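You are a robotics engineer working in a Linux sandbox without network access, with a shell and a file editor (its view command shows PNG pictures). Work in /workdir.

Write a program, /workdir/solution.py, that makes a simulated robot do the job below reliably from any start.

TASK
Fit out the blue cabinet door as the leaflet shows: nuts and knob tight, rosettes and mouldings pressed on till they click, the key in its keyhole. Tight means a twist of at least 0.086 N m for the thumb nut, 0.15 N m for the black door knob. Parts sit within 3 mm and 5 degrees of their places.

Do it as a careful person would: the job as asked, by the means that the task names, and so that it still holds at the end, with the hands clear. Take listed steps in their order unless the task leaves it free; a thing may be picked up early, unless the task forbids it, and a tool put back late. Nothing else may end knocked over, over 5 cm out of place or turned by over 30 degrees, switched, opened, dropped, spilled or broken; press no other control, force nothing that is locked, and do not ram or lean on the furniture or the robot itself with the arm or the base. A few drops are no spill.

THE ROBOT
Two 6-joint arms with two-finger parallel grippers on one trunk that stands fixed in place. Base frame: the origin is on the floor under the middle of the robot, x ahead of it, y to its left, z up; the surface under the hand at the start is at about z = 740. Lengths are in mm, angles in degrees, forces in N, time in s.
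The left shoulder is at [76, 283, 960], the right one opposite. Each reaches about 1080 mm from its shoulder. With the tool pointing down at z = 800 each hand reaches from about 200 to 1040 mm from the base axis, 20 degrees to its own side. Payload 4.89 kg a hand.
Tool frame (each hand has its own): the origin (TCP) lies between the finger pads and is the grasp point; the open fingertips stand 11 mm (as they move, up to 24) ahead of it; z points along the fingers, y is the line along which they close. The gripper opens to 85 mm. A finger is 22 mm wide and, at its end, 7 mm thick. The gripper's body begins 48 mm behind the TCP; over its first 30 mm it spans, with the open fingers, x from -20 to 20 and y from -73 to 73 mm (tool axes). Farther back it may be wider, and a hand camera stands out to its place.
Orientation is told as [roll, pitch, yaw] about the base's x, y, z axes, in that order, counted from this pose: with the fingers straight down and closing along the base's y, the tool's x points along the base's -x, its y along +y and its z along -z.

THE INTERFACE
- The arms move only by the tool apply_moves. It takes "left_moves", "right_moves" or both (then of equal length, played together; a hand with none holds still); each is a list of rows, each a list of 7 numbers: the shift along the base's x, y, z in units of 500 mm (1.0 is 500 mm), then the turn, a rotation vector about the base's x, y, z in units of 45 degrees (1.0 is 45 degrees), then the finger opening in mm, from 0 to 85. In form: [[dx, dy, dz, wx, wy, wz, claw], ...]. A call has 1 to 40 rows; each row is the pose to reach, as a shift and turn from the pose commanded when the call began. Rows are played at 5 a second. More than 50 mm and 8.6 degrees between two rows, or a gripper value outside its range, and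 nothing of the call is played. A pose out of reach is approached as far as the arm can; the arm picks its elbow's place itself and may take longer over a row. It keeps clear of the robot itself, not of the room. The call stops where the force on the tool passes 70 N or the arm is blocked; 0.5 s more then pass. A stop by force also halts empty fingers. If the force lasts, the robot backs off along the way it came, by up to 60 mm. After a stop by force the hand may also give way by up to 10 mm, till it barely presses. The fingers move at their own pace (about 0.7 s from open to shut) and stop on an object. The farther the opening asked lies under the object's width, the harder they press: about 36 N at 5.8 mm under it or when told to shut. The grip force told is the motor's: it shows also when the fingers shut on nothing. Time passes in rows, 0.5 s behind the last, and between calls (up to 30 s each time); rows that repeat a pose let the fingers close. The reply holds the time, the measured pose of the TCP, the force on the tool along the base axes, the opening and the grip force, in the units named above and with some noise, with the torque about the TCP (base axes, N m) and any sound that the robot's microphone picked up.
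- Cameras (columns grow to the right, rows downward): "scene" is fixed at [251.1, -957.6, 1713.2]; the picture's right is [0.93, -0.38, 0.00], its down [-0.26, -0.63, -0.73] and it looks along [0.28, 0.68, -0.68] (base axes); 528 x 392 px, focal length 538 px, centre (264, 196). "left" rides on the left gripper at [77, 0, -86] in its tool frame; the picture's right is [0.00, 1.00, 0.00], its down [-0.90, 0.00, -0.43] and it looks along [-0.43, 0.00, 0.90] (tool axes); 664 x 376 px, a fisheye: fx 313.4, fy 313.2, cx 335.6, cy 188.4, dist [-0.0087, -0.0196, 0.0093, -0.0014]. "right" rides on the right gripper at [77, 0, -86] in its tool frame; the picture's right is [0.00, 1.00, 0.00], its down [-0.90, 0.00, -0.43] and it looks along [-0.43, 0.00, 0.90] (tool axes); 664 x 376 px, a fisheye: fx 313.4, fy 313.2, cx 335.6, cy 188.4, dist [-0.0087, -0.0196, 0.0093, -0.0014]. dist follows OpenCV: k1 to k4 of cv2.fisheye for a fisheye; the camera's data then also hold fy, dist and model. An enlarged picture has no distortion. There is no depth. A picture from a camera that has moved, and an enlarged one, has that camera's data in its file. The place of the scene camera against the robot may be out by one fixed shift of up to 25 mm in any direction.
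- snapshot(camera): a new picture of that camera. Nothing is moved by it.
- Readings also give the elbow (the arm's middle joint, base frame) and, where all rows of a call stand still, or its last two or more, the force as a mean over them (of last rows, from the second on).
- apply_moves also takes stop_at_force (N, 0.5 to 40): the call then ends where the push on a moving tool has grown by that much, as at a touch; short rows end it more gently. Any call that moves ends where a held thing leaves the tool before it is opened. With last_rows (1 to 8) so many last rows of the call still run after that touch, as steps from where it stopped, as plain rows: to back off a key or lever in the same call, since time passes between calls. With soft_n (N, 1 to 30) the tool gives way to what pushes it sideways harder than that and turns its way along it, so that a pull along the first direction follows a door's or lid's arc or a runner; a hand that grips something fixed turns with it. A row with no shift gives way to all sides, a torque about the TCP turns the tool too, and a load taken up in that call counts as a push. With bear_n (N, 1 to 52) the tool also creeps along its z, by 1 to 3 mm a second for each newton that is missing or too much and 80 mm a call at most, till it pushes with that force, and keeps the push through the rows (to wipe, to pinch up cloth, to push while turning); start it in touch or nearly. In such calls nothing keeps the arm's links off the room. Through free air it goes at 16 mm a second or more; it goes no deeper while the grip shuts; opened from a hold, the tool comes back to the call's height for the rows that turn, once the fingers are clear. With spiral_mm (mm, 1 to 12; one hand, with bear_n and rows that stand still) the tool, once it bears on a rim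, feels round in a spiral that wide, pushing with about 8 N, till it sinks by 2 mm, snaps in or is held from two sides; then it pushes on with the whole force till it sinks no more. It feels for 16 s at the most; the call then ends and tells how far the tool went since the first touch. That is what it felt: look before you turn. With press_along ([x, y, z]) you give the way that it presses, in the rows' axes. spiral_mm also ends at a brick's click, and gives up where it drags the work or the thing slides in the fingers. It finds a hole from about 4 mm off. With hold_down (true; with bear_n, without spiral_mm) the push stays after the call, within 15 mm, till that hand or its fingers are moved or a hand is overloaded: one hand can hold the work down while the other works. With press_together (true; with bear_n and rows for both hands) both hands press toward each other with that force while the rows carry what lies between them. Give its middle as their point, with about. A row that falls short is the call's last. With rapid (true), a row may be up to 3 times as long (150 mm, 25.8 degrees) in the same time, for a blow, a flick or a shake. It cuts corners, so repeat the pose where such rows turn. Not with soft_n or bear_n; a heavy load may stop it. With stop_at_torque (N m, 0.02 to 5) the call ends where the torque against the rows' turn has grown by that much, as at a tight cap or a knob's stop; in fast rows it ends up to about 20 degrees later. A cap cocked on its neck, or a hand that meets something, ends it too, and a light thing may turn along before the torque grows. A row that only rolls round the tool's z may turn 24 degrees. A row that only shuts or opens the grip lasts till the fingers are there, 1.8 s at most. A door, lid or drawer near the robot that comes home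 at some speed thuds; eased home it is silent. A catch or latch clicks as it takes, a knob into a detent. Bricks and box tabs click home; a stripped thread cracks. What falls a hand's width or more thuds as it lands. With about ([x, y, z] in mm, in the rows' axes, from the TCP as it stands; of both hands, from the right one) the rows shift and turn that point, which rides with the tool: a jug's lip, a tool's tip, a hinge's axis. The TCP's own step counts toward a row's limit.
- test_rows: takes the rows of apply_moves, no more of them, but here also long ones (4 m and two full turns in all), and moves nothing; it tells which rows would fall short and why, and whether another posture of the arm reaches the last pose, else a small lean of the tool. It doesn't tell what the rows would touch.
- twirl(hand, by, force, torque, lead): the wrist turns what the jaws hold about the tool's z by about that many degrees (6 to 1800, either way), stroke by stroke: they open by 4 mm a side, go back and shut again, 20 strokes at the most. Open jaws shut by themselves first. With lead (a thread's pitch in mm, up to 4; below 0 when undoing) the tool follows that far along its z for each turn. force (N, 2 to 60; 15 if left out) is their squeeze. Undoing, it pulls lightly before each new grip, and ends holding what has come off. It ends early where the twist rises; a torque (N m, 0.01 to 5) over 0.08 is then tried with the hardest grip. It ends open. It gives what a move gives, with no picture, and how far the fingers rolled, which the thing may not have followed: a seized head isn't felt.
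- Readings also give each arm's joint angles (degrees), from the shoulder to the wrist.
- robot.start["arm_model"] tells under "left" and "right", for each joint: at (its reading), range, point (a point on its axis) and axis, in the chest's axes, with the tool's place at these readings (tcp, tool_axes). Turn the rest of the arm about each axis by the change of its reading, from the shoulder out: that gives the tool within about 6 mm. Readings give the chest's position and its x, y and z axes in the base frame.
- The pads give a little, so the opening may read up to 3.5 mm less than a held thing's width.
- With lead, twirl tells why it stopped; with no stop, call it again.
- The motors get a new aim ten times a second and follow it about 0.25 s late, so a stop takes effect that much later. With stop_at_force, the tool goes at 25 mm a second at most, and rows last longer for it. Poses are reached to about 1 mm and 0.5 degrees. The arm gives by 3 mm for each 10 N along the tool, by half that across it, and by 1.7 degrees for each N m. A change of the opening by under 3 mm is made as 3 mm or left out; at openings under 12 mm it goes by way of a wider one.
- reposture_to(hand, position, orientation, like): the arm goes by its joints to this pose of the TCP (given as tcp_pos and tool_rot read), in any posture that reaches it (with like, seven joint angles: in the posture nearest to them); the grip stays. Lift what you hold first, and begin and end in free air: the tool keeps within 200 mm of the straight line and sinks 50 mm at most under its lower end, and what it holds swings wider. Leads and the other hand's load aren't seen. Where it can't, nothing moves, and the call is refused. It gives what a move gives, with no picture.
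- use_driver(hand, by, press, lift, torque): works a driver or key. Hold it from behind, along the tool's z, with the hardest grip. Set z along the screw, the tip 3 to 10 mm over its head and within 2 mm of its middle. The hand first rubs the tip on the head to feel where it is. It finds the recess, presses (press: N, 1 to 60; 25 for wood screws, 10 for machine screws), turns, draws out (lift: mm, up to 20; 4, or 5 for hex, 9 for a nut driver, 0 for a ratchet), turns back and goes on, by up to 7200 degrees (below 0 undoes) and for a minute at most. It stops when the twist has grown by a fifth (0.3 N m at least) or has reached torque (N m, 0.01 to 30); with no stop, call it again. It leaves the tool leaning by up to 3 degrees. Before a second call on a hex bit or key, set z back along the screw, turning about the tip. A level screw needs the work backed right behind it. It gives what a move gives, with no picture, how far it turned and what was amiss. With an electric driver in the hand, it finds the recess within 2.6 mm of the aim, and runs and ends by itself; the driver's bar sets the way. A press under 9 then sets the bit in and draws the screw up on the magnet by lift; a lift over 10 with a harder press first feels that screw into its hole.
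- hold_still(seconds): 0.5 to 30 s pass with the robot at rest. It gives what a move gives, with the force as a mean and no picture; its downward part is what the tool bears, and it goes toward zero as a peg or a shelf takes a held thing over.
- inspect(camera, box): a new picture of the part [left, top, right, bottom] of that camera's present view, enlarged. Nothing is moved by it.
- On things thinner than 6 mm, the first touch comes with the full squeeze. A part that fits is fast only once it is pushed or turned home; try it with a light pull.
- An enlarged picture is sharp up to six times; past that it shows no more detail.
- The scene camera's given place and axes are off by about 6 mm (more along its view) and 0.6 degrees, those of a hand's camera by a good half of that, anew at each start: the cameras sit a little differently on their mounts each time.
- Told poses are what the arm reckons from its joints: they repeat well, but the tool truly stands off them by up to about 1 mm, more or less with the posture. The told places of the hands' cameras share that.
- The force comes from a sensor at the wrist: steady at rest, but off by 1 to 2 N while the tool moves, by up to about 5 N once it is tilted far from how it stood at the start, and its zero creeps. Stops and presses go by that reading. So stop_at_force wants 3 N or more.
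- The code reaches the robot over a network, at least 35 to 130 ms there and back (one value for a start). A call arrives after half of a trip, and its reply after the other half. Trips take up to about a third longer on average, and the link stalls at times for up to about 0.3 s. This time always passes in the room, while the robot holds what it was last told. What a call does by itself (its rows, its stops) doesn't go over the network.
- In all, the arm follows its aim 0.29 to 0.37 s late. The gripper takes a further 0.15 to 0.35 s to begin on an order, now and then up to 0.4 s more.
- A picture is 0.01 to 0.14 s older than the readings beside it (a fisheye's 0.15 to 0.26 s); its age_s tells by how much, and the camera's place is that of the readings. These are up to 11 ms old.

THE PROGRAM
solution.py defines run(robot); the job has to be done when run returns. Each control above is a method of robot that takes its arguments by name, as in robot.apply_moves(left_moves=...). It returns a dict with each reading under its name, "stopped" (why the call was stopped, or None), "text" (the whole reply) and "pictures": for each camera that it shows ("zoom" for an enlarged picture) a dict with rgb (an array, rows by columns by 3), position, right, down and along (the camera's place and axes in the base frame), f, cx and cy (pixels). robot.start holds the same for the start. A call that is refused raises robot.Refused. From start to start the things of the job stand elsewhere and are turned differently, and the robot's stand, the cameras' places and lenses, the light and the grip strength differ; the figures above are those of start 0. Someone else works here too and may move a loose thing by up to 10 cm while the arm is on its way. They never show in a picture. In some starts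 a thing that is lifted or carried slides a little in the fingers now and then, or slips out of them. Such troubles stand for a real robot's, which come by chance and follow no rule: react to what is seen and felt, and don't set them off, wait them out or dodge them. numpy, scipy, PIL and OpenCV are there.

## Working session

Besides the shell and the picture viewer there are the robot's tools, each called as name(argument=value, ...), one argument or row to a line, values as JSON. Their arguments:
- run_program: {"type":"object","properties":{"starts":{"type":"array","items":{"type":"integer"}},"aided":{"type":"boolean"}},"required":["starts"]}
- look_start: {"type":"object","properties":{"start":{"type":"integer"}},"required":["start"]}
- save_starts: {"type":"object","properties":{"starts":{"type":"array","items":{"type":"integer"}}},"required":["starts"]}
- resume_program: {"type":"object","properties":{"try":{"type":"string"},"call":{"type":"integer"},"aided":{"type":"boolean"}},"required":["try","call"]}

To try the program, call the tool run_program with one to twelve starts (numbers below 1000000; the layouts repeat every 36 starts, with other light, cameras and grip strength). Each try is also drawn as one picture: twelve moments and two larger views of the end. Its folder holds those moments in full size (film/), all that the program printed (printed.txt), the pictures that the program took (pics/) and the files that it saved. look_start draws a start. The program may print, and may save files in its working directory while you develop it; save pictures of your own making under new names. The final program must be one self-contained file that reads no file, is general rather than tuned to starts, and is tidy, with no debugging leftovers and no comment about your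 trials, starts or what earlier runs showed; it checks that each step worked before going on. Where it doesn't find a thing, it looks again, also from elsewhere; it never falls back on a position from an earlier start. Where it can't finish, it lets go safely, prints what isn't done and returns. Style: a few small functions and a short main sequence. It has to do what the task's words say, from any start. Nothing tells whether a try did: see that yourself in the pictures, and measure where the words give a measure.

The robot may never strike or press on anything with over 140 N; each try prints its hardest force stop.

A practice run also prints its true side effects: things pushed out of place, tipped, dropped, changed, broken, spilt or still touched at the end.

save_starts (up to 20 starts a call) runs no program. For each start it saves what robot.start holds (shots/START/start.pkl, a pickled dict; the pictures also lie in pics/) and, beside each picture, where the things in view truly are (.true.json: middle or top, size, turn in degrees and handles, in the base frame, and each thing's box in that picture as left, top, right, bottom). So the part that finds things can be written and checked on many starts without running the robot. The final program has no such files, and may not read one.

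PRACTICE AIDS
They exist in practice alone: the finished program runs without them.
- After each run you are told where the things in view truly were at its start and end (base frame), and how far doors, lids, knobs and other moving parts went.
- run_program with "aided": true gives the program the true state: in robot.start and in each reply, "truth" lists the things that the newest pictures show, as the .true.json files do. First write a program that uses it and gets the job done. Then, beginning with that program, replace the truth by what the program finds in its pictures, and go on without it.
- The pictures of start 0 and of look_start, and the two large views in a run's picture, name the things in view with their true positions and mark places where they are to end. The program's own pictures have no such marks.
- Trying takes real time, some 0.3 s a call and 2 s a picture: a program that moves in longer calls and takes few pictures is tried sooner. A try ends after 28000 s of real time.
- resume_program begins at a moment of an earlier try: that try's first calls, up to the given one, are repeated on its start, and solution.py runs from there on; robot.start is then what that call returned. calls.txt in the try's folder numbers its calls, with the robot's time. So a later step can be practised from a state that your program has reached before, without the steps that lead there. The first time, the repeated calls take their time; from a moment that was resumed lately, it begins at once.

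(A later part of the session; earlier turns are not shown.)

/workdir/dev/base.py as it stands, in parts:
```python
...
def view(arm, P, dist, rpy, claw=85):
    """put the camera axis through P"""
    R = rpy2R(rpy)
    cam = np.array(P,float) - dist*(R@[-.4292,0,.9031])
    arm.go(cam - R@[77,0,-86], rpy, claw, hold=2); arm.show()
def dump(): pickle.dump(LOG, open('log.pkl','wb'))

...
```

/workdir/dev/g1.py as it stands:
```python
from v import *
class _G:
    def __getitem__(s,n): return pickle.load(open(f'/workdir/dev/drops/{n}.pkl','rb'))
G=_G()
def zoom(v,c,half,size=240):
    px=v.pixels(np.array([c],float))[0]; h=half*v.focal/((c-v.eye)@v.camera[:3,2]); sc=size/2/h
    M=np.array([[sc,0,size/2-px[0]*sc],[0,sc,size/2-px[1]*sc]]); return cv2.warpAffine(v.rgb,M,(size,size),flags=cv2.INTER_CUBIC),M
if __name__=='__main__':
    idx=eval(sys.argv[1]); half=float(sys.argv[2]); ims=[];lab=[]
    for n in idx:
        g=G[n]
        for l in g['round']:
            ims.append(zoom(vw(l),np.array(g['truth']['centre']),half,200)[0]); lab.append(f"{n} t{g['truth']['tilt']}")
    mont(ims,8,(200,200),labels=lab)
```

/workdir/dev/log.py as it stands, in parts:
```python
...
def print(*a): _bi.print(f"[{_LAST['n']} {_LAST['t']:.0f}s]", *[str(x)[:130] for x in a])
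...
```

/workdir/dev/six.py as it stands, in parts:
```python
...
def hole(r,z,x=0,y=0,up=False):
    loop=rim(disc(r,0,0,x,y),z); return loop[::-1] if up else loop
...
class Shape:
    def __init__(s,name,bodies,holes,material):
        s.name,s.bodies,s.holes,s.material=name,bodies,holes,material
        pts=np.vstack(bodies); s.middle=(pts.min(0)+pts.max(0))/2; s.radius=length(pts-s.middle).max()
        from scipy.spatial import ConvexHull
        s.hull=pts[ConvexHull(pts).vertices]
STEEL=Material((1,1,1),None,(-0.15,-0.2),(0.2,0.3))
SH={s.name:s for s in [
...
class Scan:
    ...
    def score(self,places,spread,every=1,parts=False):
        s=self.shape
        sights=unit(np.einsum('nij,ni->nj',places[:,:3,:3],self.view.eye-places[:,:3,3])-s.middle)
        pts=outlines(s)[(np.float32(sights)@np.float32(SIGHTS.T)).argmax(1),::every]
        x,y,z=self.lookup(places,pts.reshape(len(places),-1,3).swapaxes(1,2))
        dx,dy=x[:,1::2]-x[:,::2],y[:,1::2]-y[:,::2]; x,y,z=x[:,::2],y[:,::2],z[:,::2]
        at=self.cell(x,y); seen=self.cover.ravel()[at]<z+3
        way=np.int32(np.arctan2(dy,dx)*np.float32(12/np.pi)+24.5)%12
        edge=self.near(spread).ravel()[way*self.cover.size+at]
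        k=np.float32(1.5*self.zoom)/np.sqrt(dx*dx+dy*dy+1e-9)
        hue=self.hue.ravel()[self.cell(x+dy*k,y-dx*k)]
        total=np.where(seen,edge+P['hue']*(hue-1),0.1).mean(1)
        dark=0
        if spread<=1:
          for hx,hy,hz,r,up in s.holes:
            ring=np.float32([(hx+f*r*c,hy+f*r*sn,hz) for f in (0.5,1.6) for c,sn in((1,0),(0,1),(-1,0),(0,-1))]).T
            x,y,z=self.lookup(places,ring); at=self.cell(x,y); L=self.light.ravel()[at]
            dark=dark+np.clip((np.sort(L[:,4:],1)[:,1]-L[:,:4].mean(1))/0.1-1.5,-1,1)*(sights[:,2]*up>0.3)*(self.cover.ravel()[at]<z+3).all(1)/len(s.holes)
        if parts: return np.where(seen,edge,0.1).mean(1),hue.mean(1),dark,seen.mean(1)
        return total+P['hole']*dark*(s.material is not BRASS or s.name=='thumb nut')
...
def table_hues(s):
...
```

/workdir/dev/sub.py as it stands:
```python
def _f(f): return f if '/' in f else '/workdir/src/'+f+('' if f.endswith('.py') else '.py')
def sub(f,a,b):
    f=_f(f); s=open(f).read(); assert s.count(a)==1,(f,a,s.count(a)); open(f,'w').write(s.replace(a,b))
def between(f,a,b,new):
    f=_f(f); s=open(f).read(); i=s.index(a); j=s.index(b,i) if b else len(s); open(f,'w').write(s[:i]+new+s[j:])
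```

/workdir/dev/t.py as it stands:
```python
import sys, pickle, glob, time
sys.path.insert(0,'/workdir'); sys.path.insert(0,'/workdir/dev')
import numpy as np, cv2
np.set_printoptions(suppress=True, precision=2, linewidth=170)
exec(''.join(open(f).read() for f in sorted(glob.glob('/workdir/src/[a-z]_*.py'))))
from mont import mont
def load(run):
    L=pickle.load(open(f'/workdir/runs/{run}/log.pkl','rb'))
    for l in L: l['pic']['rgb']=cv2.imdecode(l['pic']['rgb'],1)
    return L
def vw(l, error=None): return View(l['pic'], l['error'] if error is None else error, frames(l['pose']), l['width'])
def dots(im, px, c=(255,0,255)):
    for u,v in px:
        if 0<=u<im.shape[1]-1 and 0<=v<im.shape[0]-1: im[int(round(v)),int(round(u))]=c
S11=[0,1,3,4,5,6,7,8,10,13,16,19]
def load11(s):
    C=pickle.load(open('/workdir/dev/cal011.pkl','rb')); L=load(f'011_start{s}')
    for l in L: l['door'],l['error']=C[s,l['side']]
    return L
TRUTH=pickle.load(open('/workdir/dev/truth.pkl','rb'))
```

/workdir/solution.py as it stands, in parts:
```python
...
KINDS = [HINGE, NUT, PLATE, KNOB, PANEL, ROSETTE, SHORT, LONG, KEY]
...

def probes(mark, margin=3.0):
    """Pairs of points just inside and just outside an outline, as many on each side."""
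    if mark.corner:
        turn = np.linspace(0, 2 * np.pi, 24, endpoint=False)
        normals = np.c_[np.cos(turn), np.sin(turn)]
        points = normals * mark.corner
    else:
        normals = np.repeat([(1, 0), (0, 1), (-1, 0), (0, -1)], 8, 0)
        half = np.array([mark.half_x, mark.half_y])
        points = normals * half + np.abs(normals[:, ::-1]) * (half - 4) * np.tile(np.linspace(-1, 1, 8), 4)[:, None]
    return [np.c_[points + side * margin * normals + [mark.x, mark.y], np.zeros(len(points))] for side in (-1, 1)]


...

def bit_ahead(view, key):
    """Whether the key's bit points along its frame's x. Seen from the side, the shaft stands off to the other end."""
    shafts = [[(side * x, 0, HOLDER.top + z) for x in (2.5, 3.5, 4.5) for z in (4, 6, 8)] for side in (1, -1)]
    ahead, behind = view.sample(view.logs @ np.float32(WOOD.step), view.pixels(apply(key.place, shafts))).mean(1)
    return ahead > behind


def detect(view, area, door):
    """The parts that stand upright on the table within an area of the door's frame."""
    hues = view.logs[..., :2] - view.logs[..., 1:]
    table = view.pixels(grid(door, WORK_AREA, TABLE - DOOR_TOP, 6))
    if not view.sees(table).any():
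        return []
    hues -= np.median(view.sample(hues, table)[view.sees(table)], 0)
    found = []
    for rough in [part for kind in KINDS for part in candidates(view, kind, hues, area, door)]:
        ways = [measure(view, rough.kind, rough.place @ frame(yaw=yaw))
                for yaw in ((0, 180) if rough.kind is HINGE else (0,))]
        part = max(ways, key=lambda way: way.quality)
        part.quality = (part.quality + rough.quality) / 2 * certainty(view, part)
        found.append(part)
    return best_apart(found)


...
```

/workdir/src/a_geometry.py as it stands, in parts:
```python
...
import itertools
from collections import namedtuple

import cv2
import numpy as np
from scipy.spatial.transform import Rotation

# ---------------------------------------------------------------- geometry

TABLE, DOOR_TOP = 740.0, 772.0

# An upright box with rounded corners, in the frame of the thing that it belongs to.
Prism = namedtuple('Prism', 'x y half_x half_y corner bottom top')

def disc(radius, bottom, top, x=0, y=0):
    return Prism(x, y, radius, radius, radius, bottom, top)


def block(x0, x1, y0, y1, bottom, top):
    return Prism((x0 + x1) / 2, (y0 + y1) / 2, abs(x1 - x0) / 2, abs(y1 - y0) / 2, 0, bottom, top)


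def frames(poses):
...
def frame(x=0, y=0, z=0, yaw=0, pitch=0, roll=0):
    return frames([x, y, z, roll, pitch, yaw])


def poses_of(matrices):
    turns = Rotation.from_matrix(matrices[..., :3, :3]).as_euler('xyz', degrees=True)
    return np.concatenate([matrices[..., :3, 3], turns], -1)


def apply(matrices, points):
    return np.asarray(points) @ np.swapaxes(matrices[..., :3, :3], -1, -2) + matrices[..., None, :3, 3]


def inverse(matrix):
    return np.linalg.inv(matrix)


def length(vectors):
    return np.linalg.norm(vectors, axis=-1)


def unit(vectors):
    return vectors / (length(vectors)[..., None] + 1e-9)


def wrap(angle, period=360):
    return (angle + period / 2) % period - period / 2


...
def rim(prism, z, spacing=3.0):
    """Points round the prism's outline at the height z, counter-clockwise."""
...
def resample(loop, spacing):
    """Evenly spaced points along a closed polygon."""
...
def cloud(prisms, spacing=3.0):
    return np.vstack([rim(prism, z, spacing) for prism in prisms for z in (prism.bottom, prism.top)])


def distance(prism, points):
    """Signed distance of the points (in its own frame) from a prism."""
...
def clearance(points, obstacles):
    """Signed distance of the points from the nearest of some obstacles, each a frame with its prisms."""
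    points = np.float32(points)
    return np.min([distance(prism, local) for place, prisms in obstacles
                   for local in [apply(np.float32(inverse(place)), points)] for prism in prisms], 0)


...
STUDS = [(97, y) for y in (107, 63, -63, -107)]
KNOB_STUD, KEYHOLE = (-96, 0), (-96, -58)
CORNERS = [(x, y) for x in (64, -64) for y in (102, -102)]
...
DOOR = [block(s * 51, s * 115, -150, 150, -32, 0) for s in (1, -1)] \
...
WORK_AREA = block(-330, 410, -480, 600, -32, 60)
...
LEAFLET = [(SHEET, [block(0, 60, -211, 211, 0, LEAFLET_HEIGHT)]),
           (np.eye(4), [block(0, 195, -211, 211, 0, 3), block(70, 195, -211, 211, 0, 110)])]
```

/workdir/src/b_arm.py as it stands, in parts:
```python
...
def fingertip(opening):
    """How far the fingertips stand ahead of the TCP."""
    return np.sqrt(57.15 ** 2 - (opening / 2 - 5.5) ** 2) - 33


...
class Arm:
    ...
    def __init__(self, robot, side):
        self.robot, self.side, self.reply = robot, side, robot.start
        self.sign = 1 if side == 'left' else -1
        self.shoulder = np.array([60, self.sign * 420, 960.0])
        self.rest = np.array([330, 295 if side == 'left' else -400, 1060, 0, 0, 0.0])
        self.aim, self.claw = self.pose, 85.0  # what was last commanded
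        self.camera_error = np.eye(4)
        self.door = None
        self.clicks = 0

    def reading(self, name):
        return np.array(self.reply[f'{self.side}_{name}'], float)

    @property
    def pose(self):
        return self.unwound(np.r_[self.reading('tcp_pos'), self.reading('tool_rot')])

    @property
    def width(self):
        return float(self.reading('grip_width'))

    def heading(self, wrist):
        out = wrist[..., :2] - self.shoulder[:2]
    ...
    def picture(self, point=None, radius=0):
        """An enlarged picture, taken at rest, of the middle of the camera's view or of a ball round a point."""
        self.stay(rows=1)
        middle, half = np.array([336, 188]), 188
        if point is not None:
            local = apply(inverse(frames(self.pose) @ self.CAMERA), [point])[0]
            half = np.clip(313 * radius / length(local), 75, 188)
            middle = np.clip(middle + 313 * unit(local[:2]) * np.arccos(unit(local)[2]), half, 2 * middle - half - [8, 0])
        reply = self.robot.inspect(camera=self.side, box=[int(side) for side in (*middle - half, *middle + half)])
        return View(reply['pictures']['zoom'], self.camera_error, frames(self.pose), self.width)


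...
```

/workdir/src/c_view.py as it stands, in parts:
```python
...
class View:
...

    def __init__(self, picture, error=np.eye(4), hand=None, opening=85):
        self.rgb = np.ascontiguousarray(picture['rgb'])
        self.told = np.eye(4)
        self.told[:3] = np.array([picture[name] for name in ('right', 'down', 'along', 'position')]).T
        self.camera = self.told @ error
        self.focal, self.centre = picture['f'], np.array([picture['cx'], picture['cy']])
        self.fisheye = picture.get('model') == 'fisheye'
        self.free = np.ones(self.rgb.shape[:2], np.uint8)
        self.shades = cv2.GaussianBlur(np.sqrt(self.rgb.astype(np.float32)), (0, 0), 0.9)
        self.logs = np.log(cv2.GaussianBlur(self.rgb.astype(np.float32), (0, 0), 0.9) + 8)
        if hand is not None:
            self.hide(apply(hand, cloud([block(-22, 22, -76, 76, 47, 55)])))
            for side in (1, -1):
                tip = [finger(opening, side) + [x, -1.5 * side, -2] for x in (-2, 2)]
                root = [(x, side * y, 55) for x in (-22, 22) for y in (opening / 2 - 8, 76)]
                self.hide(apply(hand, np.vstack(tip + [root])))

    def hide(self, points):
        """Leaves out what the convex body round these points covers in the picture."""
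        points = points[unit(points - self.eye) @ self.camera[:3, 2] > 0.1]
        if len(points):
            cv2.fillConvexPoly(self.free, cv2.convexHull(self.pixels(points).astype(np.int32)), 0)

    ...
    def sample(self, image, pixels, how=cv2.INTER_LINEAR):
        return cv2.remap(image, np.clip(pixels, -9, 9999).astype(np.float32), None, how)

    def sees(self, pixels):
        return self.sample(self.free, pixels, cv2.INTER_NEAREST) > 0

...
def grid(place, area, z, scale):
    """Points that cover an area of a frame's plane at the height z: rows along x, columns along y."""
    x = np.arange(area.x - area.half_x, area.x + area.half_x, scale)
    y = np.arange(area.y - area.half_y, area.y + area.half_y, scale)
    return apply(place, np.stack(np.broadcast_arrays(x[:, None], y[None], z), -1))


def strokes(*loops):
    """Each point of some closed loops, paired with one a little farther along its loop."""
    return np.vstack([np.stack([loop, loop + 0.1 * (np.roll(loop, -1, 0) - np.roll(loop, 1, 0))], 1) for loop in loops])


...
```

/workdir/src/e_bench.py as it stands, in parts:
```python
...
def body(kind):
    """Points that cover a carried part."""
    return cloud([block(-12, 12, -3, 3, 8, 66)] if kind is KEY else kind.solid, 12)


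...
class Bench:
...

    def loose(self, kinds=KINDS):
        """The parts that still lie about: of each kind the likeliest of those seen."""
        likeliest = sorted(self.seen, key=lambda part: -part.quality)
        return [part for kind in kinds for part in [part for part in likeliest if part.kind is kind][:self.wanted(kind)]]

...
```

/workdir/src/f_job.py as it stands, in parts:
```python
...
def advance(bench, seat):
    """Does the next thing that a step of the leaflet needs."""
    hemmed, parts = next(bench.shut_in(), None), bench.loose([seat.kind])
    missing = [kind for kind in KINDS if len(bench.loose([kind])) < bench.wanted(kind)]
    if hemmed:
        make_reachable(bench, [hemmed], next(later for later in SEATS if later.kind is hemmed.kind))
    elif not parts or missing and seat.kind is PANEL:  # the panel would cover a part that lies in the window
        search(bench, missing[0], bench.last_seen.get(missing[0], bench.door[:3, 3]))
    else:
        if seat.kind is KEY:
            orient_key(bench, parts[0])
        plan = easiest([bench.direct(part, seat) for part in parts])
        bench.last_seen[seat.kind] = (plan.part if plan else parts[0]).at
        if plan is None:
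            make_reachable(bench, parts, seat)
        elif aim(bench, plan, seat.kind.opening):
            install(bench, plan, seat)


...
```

View /tmp/a.png

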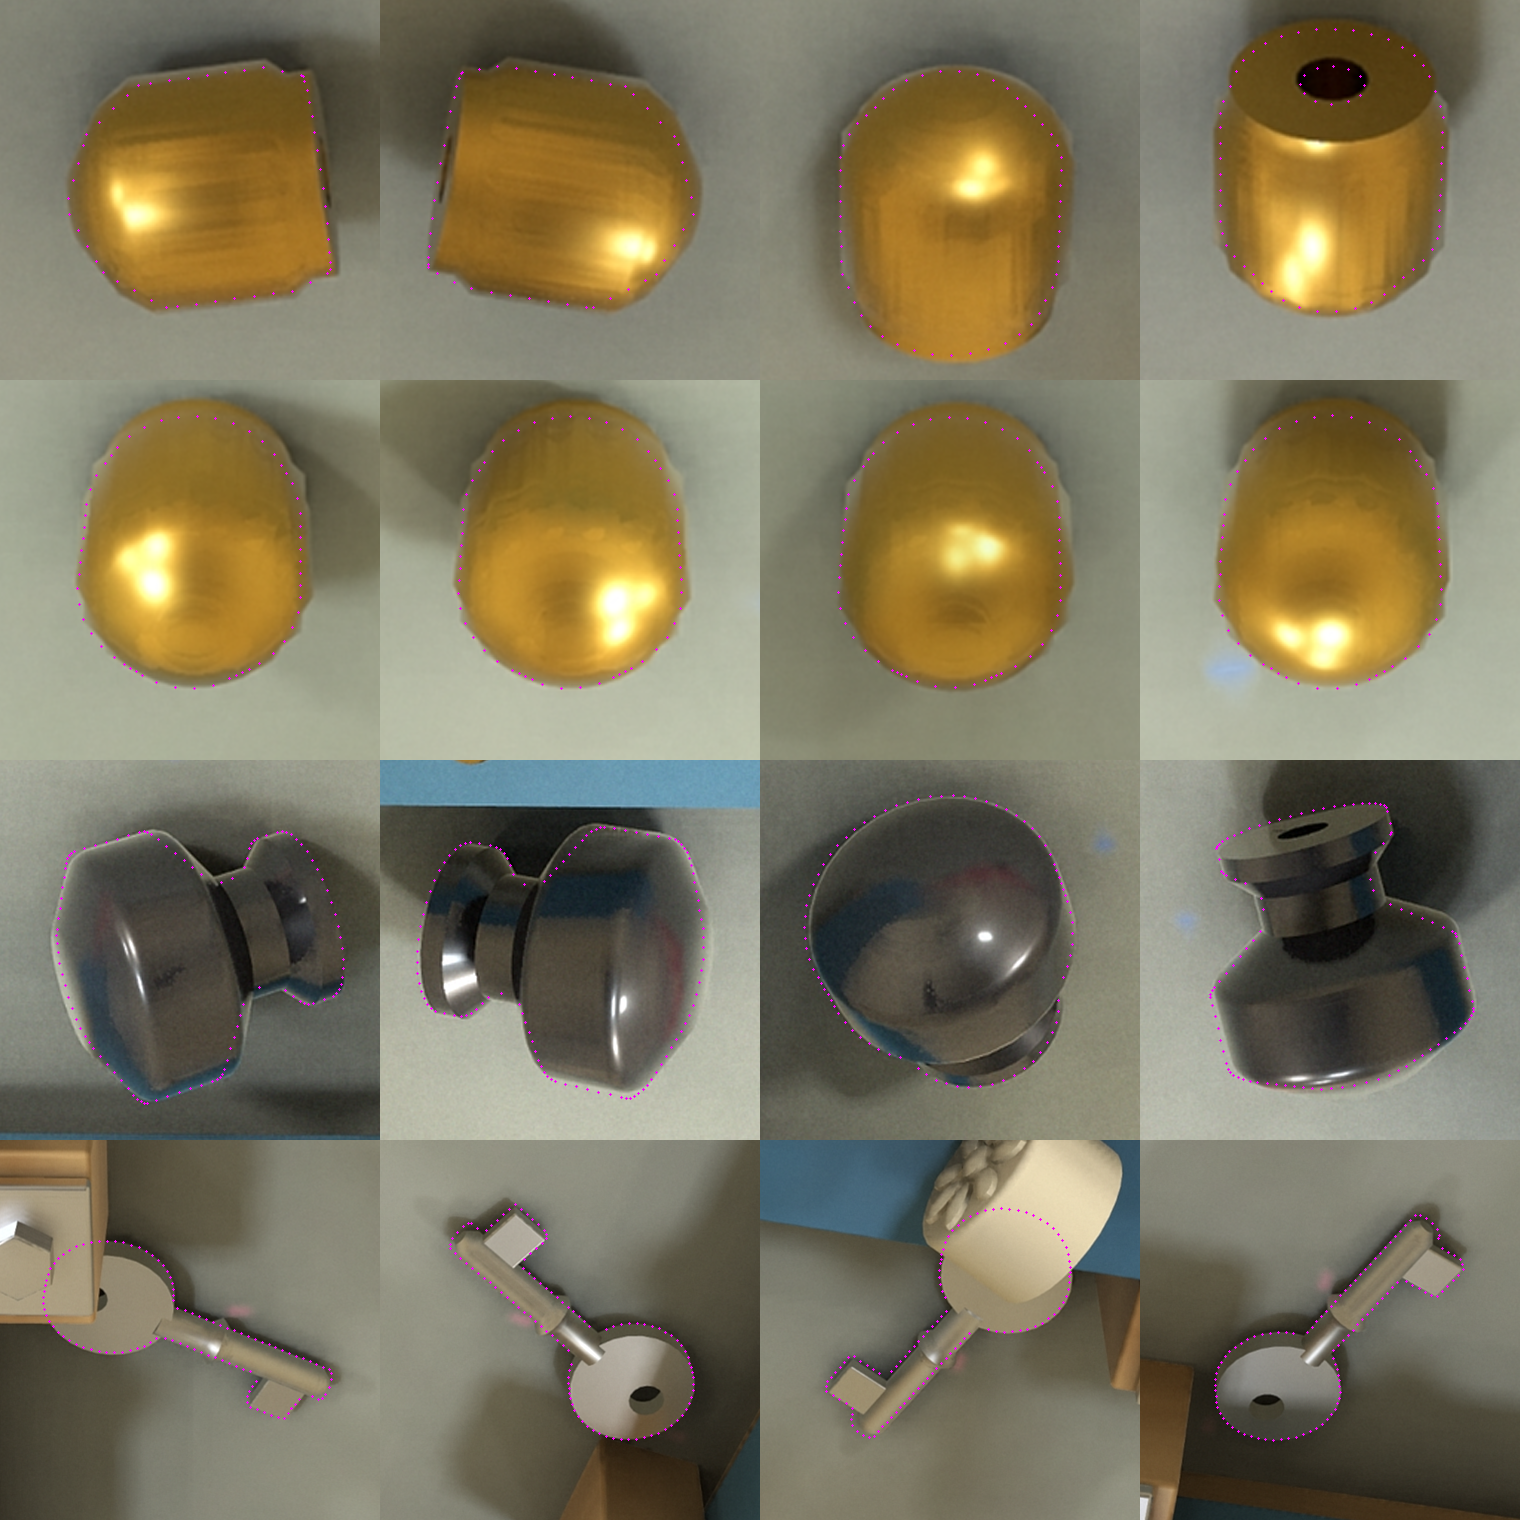

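```bash
cd /workdir && mkdir -p bak && cp -r src bak/src1 && git init -q . 2>/dev/null; python - <<'E'
s=open('src/d_parts.py').read()
i=s.index("def probes(mark")
flat=s[i:]
open('src/e_upright.py','w').write("\n\n# ---------------------------------------------------------------- finding parts that stand upright on the table\n\n"+flat)
E
rm -rf .git; mv src/e_bench.py src/g_bench.py; mv src/f_job.py src/h_job.py
cat > src/d_parts.py <<'E'


# ---------------------------------------------------------------- shapes

UNDERSIDE = frame(roll=180)


def lathe(*profile):
    return cloud([disc(radius, z, z) for radius, z in profile], 1.0)


def box(*spans):
    return np.array(list(itertools.product(*spans)), float)


def circle(radius, x=0, y=0):
    return rim(disc(radius, 0, 0, x, y), 0)


def oblong(x0, x1, y0, y1):
    return rim(block(x0, x1, y0, y1, 0, 0), 0, 1.5)


def directions(count):
    """Unit vectors, evenly spread."""
    z, turn = (np.arange(count) + 0.5) * 2 / count - 1, np.arange(count) * np.pi * (3 - np.sqrt(5))
    return np.c_[np.sqrt(1 - z ** 2) * np.cos(turn), np.sqrt(1 - z ** 2) * np.sin(turn), z]


SIGHTS = directions(300)


def silhouette(bodies, eye):
    """Strokes round the convex bodies that these sets of points span, as seen together from the eye."""
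    along = unit(bodies[0].mean(0) - eye)
    across = unit(np.cross(along, [0.8, 0.6, 0.01]))

    def flat(points):
        local = (points - eye) @ np.c_[across, np.cross(across, along), along]
        return np.float32(local[:, :2] / local[:, 2:])

    hulls = [body[cv2.convexHull(flat(body), returnPoints=False).ravel()] for body in bodies]
    edges = []
    for hull in hulls:
        edge = strokes(resample(hull, 1.5))
        for other in (flat(other) for other in hulls if other is not hull):
            edge = edge[[cv2.pointPolygonTest(other, point.tolist(), True) < -0.003 for point in flat(edge[:, 0])]]
        edges.append(edge)
    return np.vstack(edges)


class Shape:
    """A part's whole form: convex bodies, flat faces (each a frame with its loops) and blind holes in the underside."""

    def __init__(self, bodies, faces=(), sockets=()):
        self.bodies, self.sockets = bodies, sockets
        self.faces = [*faces, *[(UNDERSIDE, [circle(2.9, x)[::-2]]) for x in sockets]]
        points = np.vstack(bodies)
        self.hull = points[ConvexHull(points).vertices]
        self.size, self.middle = np.ptp(points, axis=0), (points.min(0) + points.max(0)) / 2

    @cached_property
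    def skin(self):
        """Points all over the surface."""
        corners = np.vstack([body[ConvexHull(body).simplices] for body in self.bodies])
        areas = length(np.cross(corners[:, 1] - corners[:, 0], corners[:, 2] - corners[:, 0])) / 2
        picks = RANDOM.choice(len(areas), int(min(1.5 * areas.sum(), 12000)), p=areas / areas.sum())
        return np.einsum('ni,nij->nj', RANDOM.dirichlet([1, 1, 1], len(picks)), corners[picks])

    @cached_property
    def outlines(self):
        """For each of the SIGHTS, strokes along the edges that show from there."""
        result = []
        for eye in self.middle + 260 * SIGHTS:
            edges = np.vstack([silhouette(self.bodies, eye)] + [apply(face, strokes(*loops)) for face, loops in self.faces
                                                                if unit(eye - face[:3, 3]) @ face[:3, 2] > 0.25])
            result.append(edges[np.linspace(0, len(edges) - 1, 60).astype(int)])
        return np.float32(result)

    def settled(self, downs):
        """Where 'down' comes to point, in the part's frame, when it is let go on a level top."""
        spokes = np.float32(self.hull - self.skin.mean(0))
        for step in np.geomspace(0.06, 0.004, 110):
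            low = spokes[(np.float32(downs) @ spokes.T).argmax(1)]
            downs = unit(downs - step * unit(low - (low * downs).sum(1)[:, None] * downs))
        return np.where(downs[:, 2:] < -0.99, DOWN, downs)

    def bottom(self, places):
        return (places[..., 2, :3] @ self.hull.T).min(-1) + places[..., 2, 3]


# ---------------------------------------------------------------- parts

# step: weights of log red, green and blue that make the step from the table to the material about 1 or more.
# edge: weights of the colours that drop most sharply at its edge.
# least, most: the range of its red-to-green and green-to-blue log ratios, counted from the table's.
Material = namedtuple('Material', 'step edge least most')
BRASS = Material((3, 0, -3), (1, 0, -1), (0.08, 0.38), (0.5, 2))
WOOD = Material((6, 0, -6), (1, 0, -1), (0.13, 0.13), (0.33, 0.4))
CREAM = Material((2, 3, 2), (1, 1, 1), (-0.1, -0.12), (0.17, 0.3))
RED = Material((4, -4, 0), (1, -1, 0), (0.25, -0.3), (1, 0.1))
BLACK = Material((5.5, -12.5, 5.5), (-1, -1, -1), (-0.15, -0.2), (0.25, 0.25))
STEEL = Material(None, None, (-0.15, -0.2), (0.2, 0.3))


@dataclass(eq=False)
class Kind:
    """What one sort of part is like, in a frame at the middle of its underside."""
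    name: str
    material: Material
    period: int  # the turn after which it looks the same, 0 if it is round
    shape: Shape
    solid: list  # prisms that cover it
    mark: Prism = None  # the outline by which it is sought on the table, between two heights
    rims: list = ()  # the sharp edges by which it is measured from above
    domes: list = ()  # and the rounded pieces
    width: float = 0  # what the fingers close on
    pinch: float = 0  # how high their tips go
    holds: list = (np.eye(4),)  # where they may take it

    def outline(self, eye):
        return np.vstack([strokes(loop) for loop in self.rims] + ([silhouette(self.domes, eye)] if self.domes else []))

    def grips(self, leans=(0,)):
        """Hand frames, in the part's frame, in which it is fitted. A leaning hand pinches by a corner."""
        yaws = range(0, 360, 180 if self.period and self is not PANEL else 15)
        hands = [frame(0, 0, self.pinch + 3 * np.sin(np.radians(abs(lean))), 0, lean)
                 @ frame(-8 * np.sign(lean), 0, fingertip(self.width)) for lean in leans]
        return np.array([hold @ frame(yaw=yaw) @ hand for hold in self.holds for yaw in yaws for hand in hands])


def moulding(name, half, dowel):
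    crest = ((-7, 9), (-5, 12.2), (0, 13), (5, 12.2), (7, 9))
    top = np.array([(s * half, s * y, z) for s in (1, -1) for y, z in ((-9, 9), *crest, (9, 9))], float)
    faces = [(UNDERSIDE, [oblong(-half, half, -9, 9)])] \
        + [(frame(0, 9 * s, 4.5, roll=-90 * s), [oblong(-half, half, -4.5, 4.5)]) for s in (1, -1)]
    shape = Shape([box((-half, half), (-9, 9), (0, 9)), top[np.abs(top[:, 1]) < 9]], faces, (dowel, -dowel))
    return Kind(name, CREAM, 180, shape, [block(-half, half, -9, 9, 0, 13)], block(-half, half, -9, 9, 10, 10),
                rims=[resample(top, 1.5)], width=18, pinch=2,
                holds=[frame(x) for x in (0, 18, -18, 36, -36, 54, -54, 72, -72) if abs(x) < half - 10])


def hinge():
    knuckle = [apply(frame(0, 18, 6, pitch=90), lathe(*profile))
               for profile in (((5.8, -26), (5.8, 26)), ((1.5, -33), (3.5, -30), (3.5, 30), (1.5, 33)))]
    bodies = [box((-35.8, 35.8), (-23.1, 12.6), (0, 3))] + knuckle
    holes = [circle(2.7, x)[::-1] for x in (22, -22)]
    faces = [(frame(0, -6, 3), holes), (frame(0, -6, 0, pitch=180), holes + [oblong(-35.8, 35.8, -17.1, 18.6)])]
    return Kind('hinge', BRASS, 360, Shape(bodies, faces),
                [block(-36, 36, -24, 12, 0, 3), block(-33, 33, 12, 24, 0, 12)], block(-35, 35, -24, 23, 3, 6),
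                rims=[hole + [0, -6, 1.5] for hole in holes], domes=bodies, width=12, pinch=4,
                holds=[frame(x, 18) for x in (0, 12, -12)])


def turned(name, material, profiles, solid, mark, dome, pinch, bore=0):
    """A round part, with a hole right through it or a blind one."""
    (foot, _), (_, top) = profiles[0][0], profiles[-1][-1]
    holes = [circle(bore)[::-1]] if bore else []
    faces = [(UNDERSIDE, [circle(foot), *holes])] + [(frame(z=top), [hole]) for hole in holes]
    shape = Shape([lathe(*profile) for profile in profiles], faces, () if bore else (0,))
    return Kind(name, material, 0, shape, solid, mark, domes=[lathe(*dome)], width=2 * solid[0].corner, pinch=pinch)


HINGE, SHORT, LONG = hinge(), moulding('short moulding', 50, 30), moulding('long moulding', 88, 60)
NUT = turned('thumb nut', BRASS, [((8.2, 0), (9, 3), (9, 14), (5.5, 18), (0.1, 20))],
             [disc(9, 0, 15), disc(6, 0, 20)], disc(9, 3, 12), ((8.3, 6), (9, 12), (5.5, 17), (2, 20)), 5.4)
PLATE = turned('backplate', BRASS, [((17, 0), (17, 6.5), (14, 8), (3.5, 9))],
               [disc(17, 0, 9)], disc(17, 2, 7), ((17, 0), (17, 6.5), (14, 8)), 1.5, bore=3.5)
KNOB = turned('knob', BLACK, [((11, 0), (11, 3), (7, 6)), ((7, 6), (7, 11)),
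                              ((7, 11), (16, 18), (16, 26), (15, 28), (8, 31.3), (0.1, 32))],
              [disc(16, 0, 32)], disc(15, 22, 27), ((15, 23), (15, 27), (8, 31.5)), 13)
ROSETTE = turned('rosette', CREAM, [((13, 0), (13, 14), (3, 15.5))],
                 [disc(13, 0, 16)], disc(13, 14, 14), ((13, 0), (13, 14)), 3)
BOARD = block(-97.5, 97.5, -59.5, 59.5, 0, 4)
PANEL = Kind('panel', RED, 180, Shape([box((-97.5, 97.5), (-59.5, 59.5), (0, 4)), lathe((16, 4), (16, 16))],
                                      [(frame(z=16), [circle(15.5)[::-1]])]),
             [BOARD, disc(16, 0, 18)], BOARD._replace(bottom=4), rims=[rim(BOARD, 4)], width=32, pinch=6)
BOW = frame(z=46, roll=90)
KEY = Kind('key', STEEL, 360,
           Shape([lathe((2, 0), (3, 1.5), (3, 26)), lathe((2.2, 26), (2.2, 35)), box((0, 11), (-1.5, 1.5), (3, 11)),
                  apply(BOW, lathe((12, -2), (12, 2)))],
                 [(BOW @ frame(z=2 * s, yaw=0, pitch=90 - 90 * s), [circle(12), circle(3.5, 0, 3.5)[::-2]]) for s in (1, -1)]),
           [block(-3, 3, -3, 3, 0, 34), block(0, 11, -2, 2, 3, 11), block(-12, 12, -2, 2, 34, 58)])
KEY_TIP = frame(-4, 0, 8, pitch=5)  # the key stands in its holder, leaning toward its bit
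WOOD_BLOCK, WOOD_CORNERS = block(-28, 28, -22, 22, 0, 22), box((-28, 28), (-22, 22), (0, 22))
HOLDER = Kind('key holder', WOOD, 180, Shape([WOOD_CORNERS], [(frame(z=22), [oblong(-28, 28, -22, 22), circle(12)])]),
              [WOOD_BLOCK, block(-12, 12, -4, 4, 0, 66)], WOOD_BLOCK._replace(bottom=22), domes=[WOOD_CORNERS])
UPRIGHT_KINDS = [HINGE, NUT, PLATE, KNOB, PANEL, ROSETTE, SHORT, LONG, HOLDER]

# The leaflet's steps. entry: how far above its seat a part meets its stud, dowel or hole. rest: how far above it
# the part stops before it is screwed or pressed home.
Seat = namedtuple('Seat', 'kind place entry rest')
SEATS = [Seat(HINGE, frame(103, y, 0, -90), 13, 0) for y in (85, -85)] \
    + [Seat(NUT, frame(*stud, 3), 10, 5) for stud in STUDS] \
    + [Seat(PLATE, frame(*KNOB_STUD), 18, 0), Seat(KNOB, frame(*KNOB_STUD, 9), 9, 6.2)] \
    + [Seat(PANEL, frame(0, 0, -5, 90), 13, 0)] \
    + [Seat(ROSETTE, frame(*corner), 8, 1.3) for corner in CORNERS] \
    + [Seat(SHORT, frame(0, y), 8, 1.3) for y in (102, -102)] \
    + [Seat(LONG, frame(x, 0, 0, 90), 8, 1.3) for x in (64, -64)] \
    + [Seat(KEY, frame(*KEYHOLE, -16, -90), 17, 0)]
THREADS = {NUT: 0.12, KNOB: 0.2}  # the twist to tighten with, N m
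PUSHES = {ROSETTE: 25, SHORT: 35, LONG: 35}  # N


@dataclass(eq=False)
class Part:
    kind: Kind
    place: np.ndarray
    quality: float = 0.0  # how well the pictures bear it out
    sure: bool = False  # whether it is known which way up it lies

    @property
    def at(self):
        return self.place[:3, 3]

    @property
    def middle(self):
        return apply(self.place, [self.kind.shape.middle])[0]

    @property
    def bottom(self):
        return self.kind.shape.bottom(self.place)

    @property
    def upright(self):
        """Whether it stands the right way up on the table."""
        return self.kind in UPRIGHT_KINDS and self.place[2, 2] > 0.9999 and abs(self.at[2] - TABLE) < 0.1

    def matches(self, other):
        """Whether the other is this part again. If so, its frame is turned the way round that this one's is."""
        turn = poses_of(inverse(self.place) @ other.place)[5]
        rest = wrap(turn, self.kind.period) if self.kind.period else 0
        if other.kind is not self.kind or length(other.at - self.at) > 5 or abs(rest) > 8:
            return False
        other.place = other.place @ frame(yaw=rest - turn)
        return True

    def overlaps(self, other):
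        return any(distance(a.kind.mark, apply(inverse(a.place) @ b.place, probes(b.kind.mark, 4)[0])
                            * [1, 1, 0] + [0, 0, a.kind.mark.top]).min() <= 0 for a, b in ((self, other), (other, self)))
E
cat > src/f_anyhow.py <<'E'


# ---------------------------------------------------------------- finding a part that may lie any way up

class Scan:
    """A picture, made ready for scoring many frames of one kind of part near a point."""

    def __init__(self, view, kind, point, obstacles):
        self.view, self.shape, self.nearness = view, kind.shape, {}
        self.zoom = view.focal / length(point - view.eye)
        shades = cv2.GaussianBlur(np.sqrt(view.rgb + np.float32(15)), (0, 0), 1.4)
        dx, dy = (125 * cv2.Sobel(shades, cv2.CV_32F, *order) for order in ((1, 0), (0, 1)))
        edges = cv2.Canny(np.int16(dx), np.int16(dy), 90, 180, L2gradient=True) > 0
        turn = np.degrees(np.arctan2((2 * dx * dy).sum(2), (dx * dx - dy * dy).sum(2))) / 2 + 90
        self.distances = [cv2.distanceTransform(np.uint8(~edges | (np.abs(wrap(turn - way, 180)) > 16)), cv2.DIST_L2, 3)
                          for way in range(0, 180, 15)]
        hues = np.float32(view.hues - view.table_hue)
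        self.foreign = cv2.inRange(hues, kind.material.least, kind.material.most).ravel() == 0
        self.light = view.logs.mean(2).ravel()
        self.cover = view.cover(obstacles).ravel()

    def near(self, spread):
        """For edges that run in each of 12 directions: how much nearer each pixel is to one than its neighbours are."""
        if spread not in self.nearness:
            layers = [np.exp(-(distances / max(spread * self.zoom, 1.3)) ** 2) for distances in self.distances]
            size = int(self.zoom * (8 + 4 * spread))
            self.nearness = {spread: np.ravel([layer - cv2.blur(layer, (size, size)) for layer in layers])}
        return self.nearness[spread]

    def project(self, places, points):
        """Column, row and height of the points at each of the frames."""
        lens = np.c_[self.view.focal * np.eye(3, 2), np.r_[self.view.centre, 1]] @ inverse(self.view.camera)[:3]
        rows = np.float32(np.concatenate([lens @ places, places[:, 2:3]], 1))
        x, y, depth, height = np.swapaxes(rows[..., :3] @ np.swapaxes(points, -1, -2) + rows[..., 3:], 0, 1)
        return x / depth, y / depth, height

    def cells(self, x, y):
        rows, columns = self.view.free.shape
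        return np.int32(np.clip(y + 0.5, 0, rows - 1)) * columns + np.int32(np.clip(x + 0.5, 0, columns - 1))

    def socket(self, places, x):
        """1 where a hole in the underside shows dark, -1 where it doesn't, 0 where it can't be seen."""
        ring = np.float32([(x + r * a, r * b, 0) for r in (1.4, 4.6) for a, b in ((1, 0), (0, 1), (-1, 0), (0, -1))])
        *pixels, height = self.project(places, ring)
        cells = self.cells(*pixels)
        dark = np.sort(self.light[cells[:, 4:]], 1)[:, 1] - self.light[cells[:, :4]].mean(1)
        facing = (unit(places[:, :3, 3] - self.view.eye) * places[:, :3, 2]).sum(1) > 0.3
        return np.clip(10 * dark - 1.5, -1, 1) * facing * (self.cover[cells] < height + 3).all(1)

    def score(self, places, spread, every):
        """How well the part's edges, at each frame, lie within the spread of the picture's, with its colour inside."""
        sights = np.einsum('nij,ni->nj', places[:, :3, :3], self.view.eye - places[:, :3, 3]) - self.shape.middle
        outlines = self.shape.outlines[(np.float32(sights) @ np.float32(SIGHTS.T)).argmax(1), ::every]
        x, y, height = self.project(places, outlines.reshape(len(places), -1, 3))
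        dx, dy, x, y = x[:, 1::2] - x[:, ::2], y[:, 1::2] - y[:, ::2], x[:, ::2], y[:, ::2]
        cells, way = self.cells(x, y), np.int32(np.arctan2(dy, dx) * np.float32(12 / np.pi) + 24.5) % 12
        inward = np.float32(1.5 * self.zoom) / (np.hypot(dx, dy) + 1e-6)
        merit = self.near(spread)[way * len(self.cover) + cells] \
            - np.float32(0.3) * self.foreign[self.cells(x + dy * inward, y - dx * inward)]
        score = np.where(self.cover[cells] < height[:, ::2] + 3, merit, 0.1).mean(1)
        if spread <= 1 and self.shape.sockets:
            score += 0.08 * np.mean([self.socket(places, x) for x in self.shape.sockets], 0)
        return score


def scores(scans, places, spread, every=1):
    return np.concatenate([np.mean([scan.score(batch, spread, every) for scan in scans], 0)
                           for batch in np.array_split(places, len(places) // 2000 + 1)])


def about_middle(shape, changes):
    return frame(*shape.middle) @ frames(changes) @ frame(*-shape.middle)


def climb(scans, places, spread, rounds):
    """Nudges each frame at random toward a better score. Returns the frames and their scores, the best first."""
    shape, every, each = scans[0].shape, 2 if spread > 1 else 1, np.arange(len(places))
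    levers = np.array([np.delete(shape.size, axis).max() / 2 for axis in range(3)])
    for _ in range(rounds):
        size = (len(places), 11, 6)
        nudges = RANDOM.normal(0, spread, size) * RANDOM.choice([0.15, 0.4, 1], size[:2])[..., None] \
            * (RANDOM.random(size) < 0.5) * np.r_[1, 1, 1, 57 / levers]
        nudges[:, 0] = 0
        trials = places[:, None] @ about_middle(shape, nudges)
        merits = scores(scans, trials.reshape(-1, 4, 4), spread, every).reshape(size[:2])
        places, best = trials[each, merits.argmax(1)], merits.max(1)
    return places[np.argsort(-best)], -np.sort(-best)


def scatter(shape, point, radius, door, count):
    """Frames at random in which a part might lie within the radius of a point: on the table, the door or other parts."""
    downs = np.vstack([shape.settled(SIGHTS), np.tile(DOWN, (80, 1))])[RANDOM.integers(380, size=4000)]
    downs = unit(downs + RANDOM.normal(0, 0.25, downs.shape) * (RANDOM.random((4000, 1)) < 0.35))
    turns = np.c_[np.degrees([np.arctan2(-downs[:, 1], -downs[:, 2]), np.arcsin(downs[:, 0])]).T, RANDOM.uniform(0, 360, 4000)]
    places = frames(np.c_[0 * turns, turns]) @ frame(*-shape.middle)
    places[:, 2, 3] -= shape.bottom(places)
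    places = places[RANDOM.integers(4000, size=count)]
    spots = point + RANDOM.uniform(-radius, radius, (count, 3)) * [1, 1, 0]
    on_door = (np.abs(apply(inverse(door), spots))[:, :2] < (130, 165)).all(1) & (RANDOM.random(count) < 0.7)
    spots[:, 2] = np.where(on_door, DOOR_TOP, TABLE) + RANDOM.uniform(0, 25, count) * (RANDOM.random(count) < 0.3)
    places[:, :3, 3] += spots
    return places


def likely_places(scans, places, obstacles, count):
    """Rough frames for the part, grown from the best of many, that lie apart and inside no known thing."""
    shape = scans[0].shape

    def sift(places, apart, most):
        middles, kept = apply(places, [shape.middle])[:, 0], []
        for index in np.flatnonzero(clearance(middles, obstacles) > 1):
            if len(kept) < most and (length(middles[kept] - middles[index]) < 12).sum() < apart:
                kept.append(index)
        return places[kept]

    places = places[np.argsort(-scores(scans, places, 4, 4))[:len(places) // 20]]
    places = places[np.argsort(-scores(scans, places, 4))]
    for spread, rounds, most in ((4, 6, 300), (2, 12, 120), (1, 12, 40)):
        places = sift(places, most // count + 1, most)
        if len(places):
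            places, _ = climb(scans, places, spread, rounds)
    return sift(places, 1, count) if count > 1 else sift(places, 6, 6)


def best_place(scans, places):
    """The frame, grown from these and from the same turned over every way, that fits best, and its score."""
    shape = scans[0].shape
    turns = about_middle(shape, [(0, 0, 0, roll, pitch, yaw) for roll in (0, 90, 180, 270)
                                 for pitch, yaw in ((0, 0), (0, 180), (90, 0), (-90, 0))])
    places, _ = climb(scans, np.vstack([places, *(places[:2, None] @ turns)]), 2, 8)
    places, _ = climb(scans, places, 1, 15)
    places, merits = climb(scans, places[:12], 0.5, 25)
    return places[0], merits[0]
E
python - <<'E'
import sys; sys.path.insert(0,'/workdir/dev')
from sub import *
sub('a_geometry',"from collections import namedtuple\n","from collections import Counter, namedtuple\nfrom dataclasses import dataclass\nfrom functools import cached_property\n")
sub('a_geometry',"from scipy.spatial.transform import Rotation\n","from scipy.spatial import ConvexHull\nfrom scipy.spatial.transform import Rotation\n")
sub('a_geometry',"TABLE, DOOR_TOP = 740.0, 772.0\n","TABLE, DOOR_TOP = 740.0, 772.0\nDOWN = np.array([0, 0, -1.0])\nRANDOM = np.random.default_rng(0)\n")
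sub('c_view',"error=np.eye(4), hand=None, opening=85):","error=np.eye(4), hand=None, opening=85, table_hue=(0, 0)):")
sub('c_view',"        if hand is not None:\n","        self.hues, self.table_hue = self.logs[..., :2] - self.logs[..., 1:], table_hue\n        if hand is not None:\n")
between('c_view',"    def hide(self","    @property\n    def eye",'''    def paint(self, image, points, value):
        """Fills what the convex body round these points covers in the picture."""
        points = points[unit(points - self.eye) @ self.camera[:3, 2] > 0.1]
        if len(points):
            cv2.fillConvexPoly(image, cv2.convexHull(self.pixels(points).astype(np.int32)), value)

    def hide(self, points):
        self.paint(self.free, points, 0)

    def cover(self, obstacles):
        """For each pixel, the height under which the obstacles, the hand or the picture's border hide things."""
        heights = np.zeros(self.free.shape, np.float32)
        layers = [apply(place, rim(prism, z, 8)) for place, prisms in obstacles for prism in prisms
                  for z in np.arange(prism.top, prism.bottom, -5)]
        for layer in sorted(layers, key=lambda layer: layer[:, 2].min()):
            self.paint(heights, layer, layer[:, 2].min())
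        return np.where(np.pad(self.free[1:-1, 1:-1], 1), heights, np.inf)

''')
sub('b_arm',"frames(self.pose), self.width)","frames(self.pose), self.width, self.table_hue)")
sub('b_arm',"        self.camera_error = np.eye(4)\n","        self.camera_error, self.table_hue = np.eye(4), (0, 0)\n")
between('e_upright',"def bit_ahead","def detect",'''def table_hues(view, door):
    pixels = view.pixels(grid(door, WORK_AREA, TABLE - DOOR_TOP, 6))
    return view.sample(view.hues, pixels)[view.sees(pixels)]


''')
between('e_upright',"    hues = view.logs[..., :2]","    found = []",'''    table = table_hues(view, door)
    if not len(table):
        return []
    hues = view.hues - np.median(table, 0)
''')
sub('e_upright',"for kind in KINDS","for kind in UPRIGHT_KINDS")
sub('g_bench',"kinds=KINDS","kinds=UPRIGHT_KINDS")
E
cd dev; cat > v.py <<'E'
from t import *
K={k.name:k for k in UPRIGHT_KINDS+[KEY]}
def crop(v,F,k,half,size=300,extra=(),at=None):
    loops=[apply(F,k.outline(apply(inverse(F),[v.eye])[0])[:,0])] if k else [F[None,:3,3]]
    px=v.pixels(np.vstack(loops)); c=px.mean(0) if at is None else v.pixels(np.array([at]))[0]; h=half*v.focal/length(v.eye-F[:3,3]); sc=size/2/h
    M=np.array([[sc,0,size/2-c[0]*sc],[0,sc,size/2-c[1]*sc]]); im=cv2.warpAffine(v.rgb,M,(size,size),flags=cv2.INTER_CUBIC); dots(im,px*sc+M[:,2])
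    for e in extra: dots(im,v.pixels(e)*sc+M[:,2],(0,255,0))
    return im
E
cat > x6.py <<'E'
from v import *
from g1 import G,zoom
TH=pickle.load(open('TH.pkl','rb'))
def views_of(g,ls):
    out=[]
    for l in ls:
        v=vw(l); v.table_hue=TH[g['s']][l['side']]; out.append(v)
    return out
def known(g):
    l=g['round'][0]; c=np.array(g['truth']['centre'])
    parts=[(p,K[k].solid) for k,p in l['fitted'] if p[0,3]<1500]+[(p,(HOLDER if k=='key' else K[k]).solid) for k,p,q in l['seen'] if length(p[:2,3]-c[:2])>10 and q>0.55 and k!='key']
    return [(l['door'],DOOR[:6])]+[(l['leaflet']@p,pr) for p,pr in LEAFLET]+parts
if __name__=='__main__':
    res={}
    for n in eval(sys.argv[1]):
        g=G[n]; t=time.time(); kind=K[g['kind']]; tr=g['truth']; door=g['round'][0]['door']; ob=known(g)
        point=np.array(tr['centre'])+RANDOM.normal(0,3,3)
        scans=[Scan(v,kind,point,ob) for v in views_of(g,g['round'])]; t1=time.time()
        place,s=best_place(scans,likely_places(scans,scatter(kind.shape,point,15,door,60000),ob,1)); res[n]=place
        e=Part(kind,place).middle-tr['centre']; tilt=np.degrees(np.arccos(place[2,2]))
        bad=length(e)>3 or abs(tilt-tr['tilt'])>6
        print(n,g['kind'][-8:],np.round(e,1),round(tilt),tr['tilt'],'%.2f'%s,'%.0fs'%(time.time()-t),'BAD' if bad else '')
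        pickle.dump(place,open(f'drops/p{n}.pkl','wb'))
E
export OMP_NUM_THREADS=1 OPENBLAS_NUM_THREADS=1; (python x6.py "range(0,41)" > /tmp/o1 & python x6.py "range(41,82)" > /tmp/o2; wait; paste /tmp/o1 /tmp/o2 | column -t -s$'\t')
```

```text
bash: column: command not found
```

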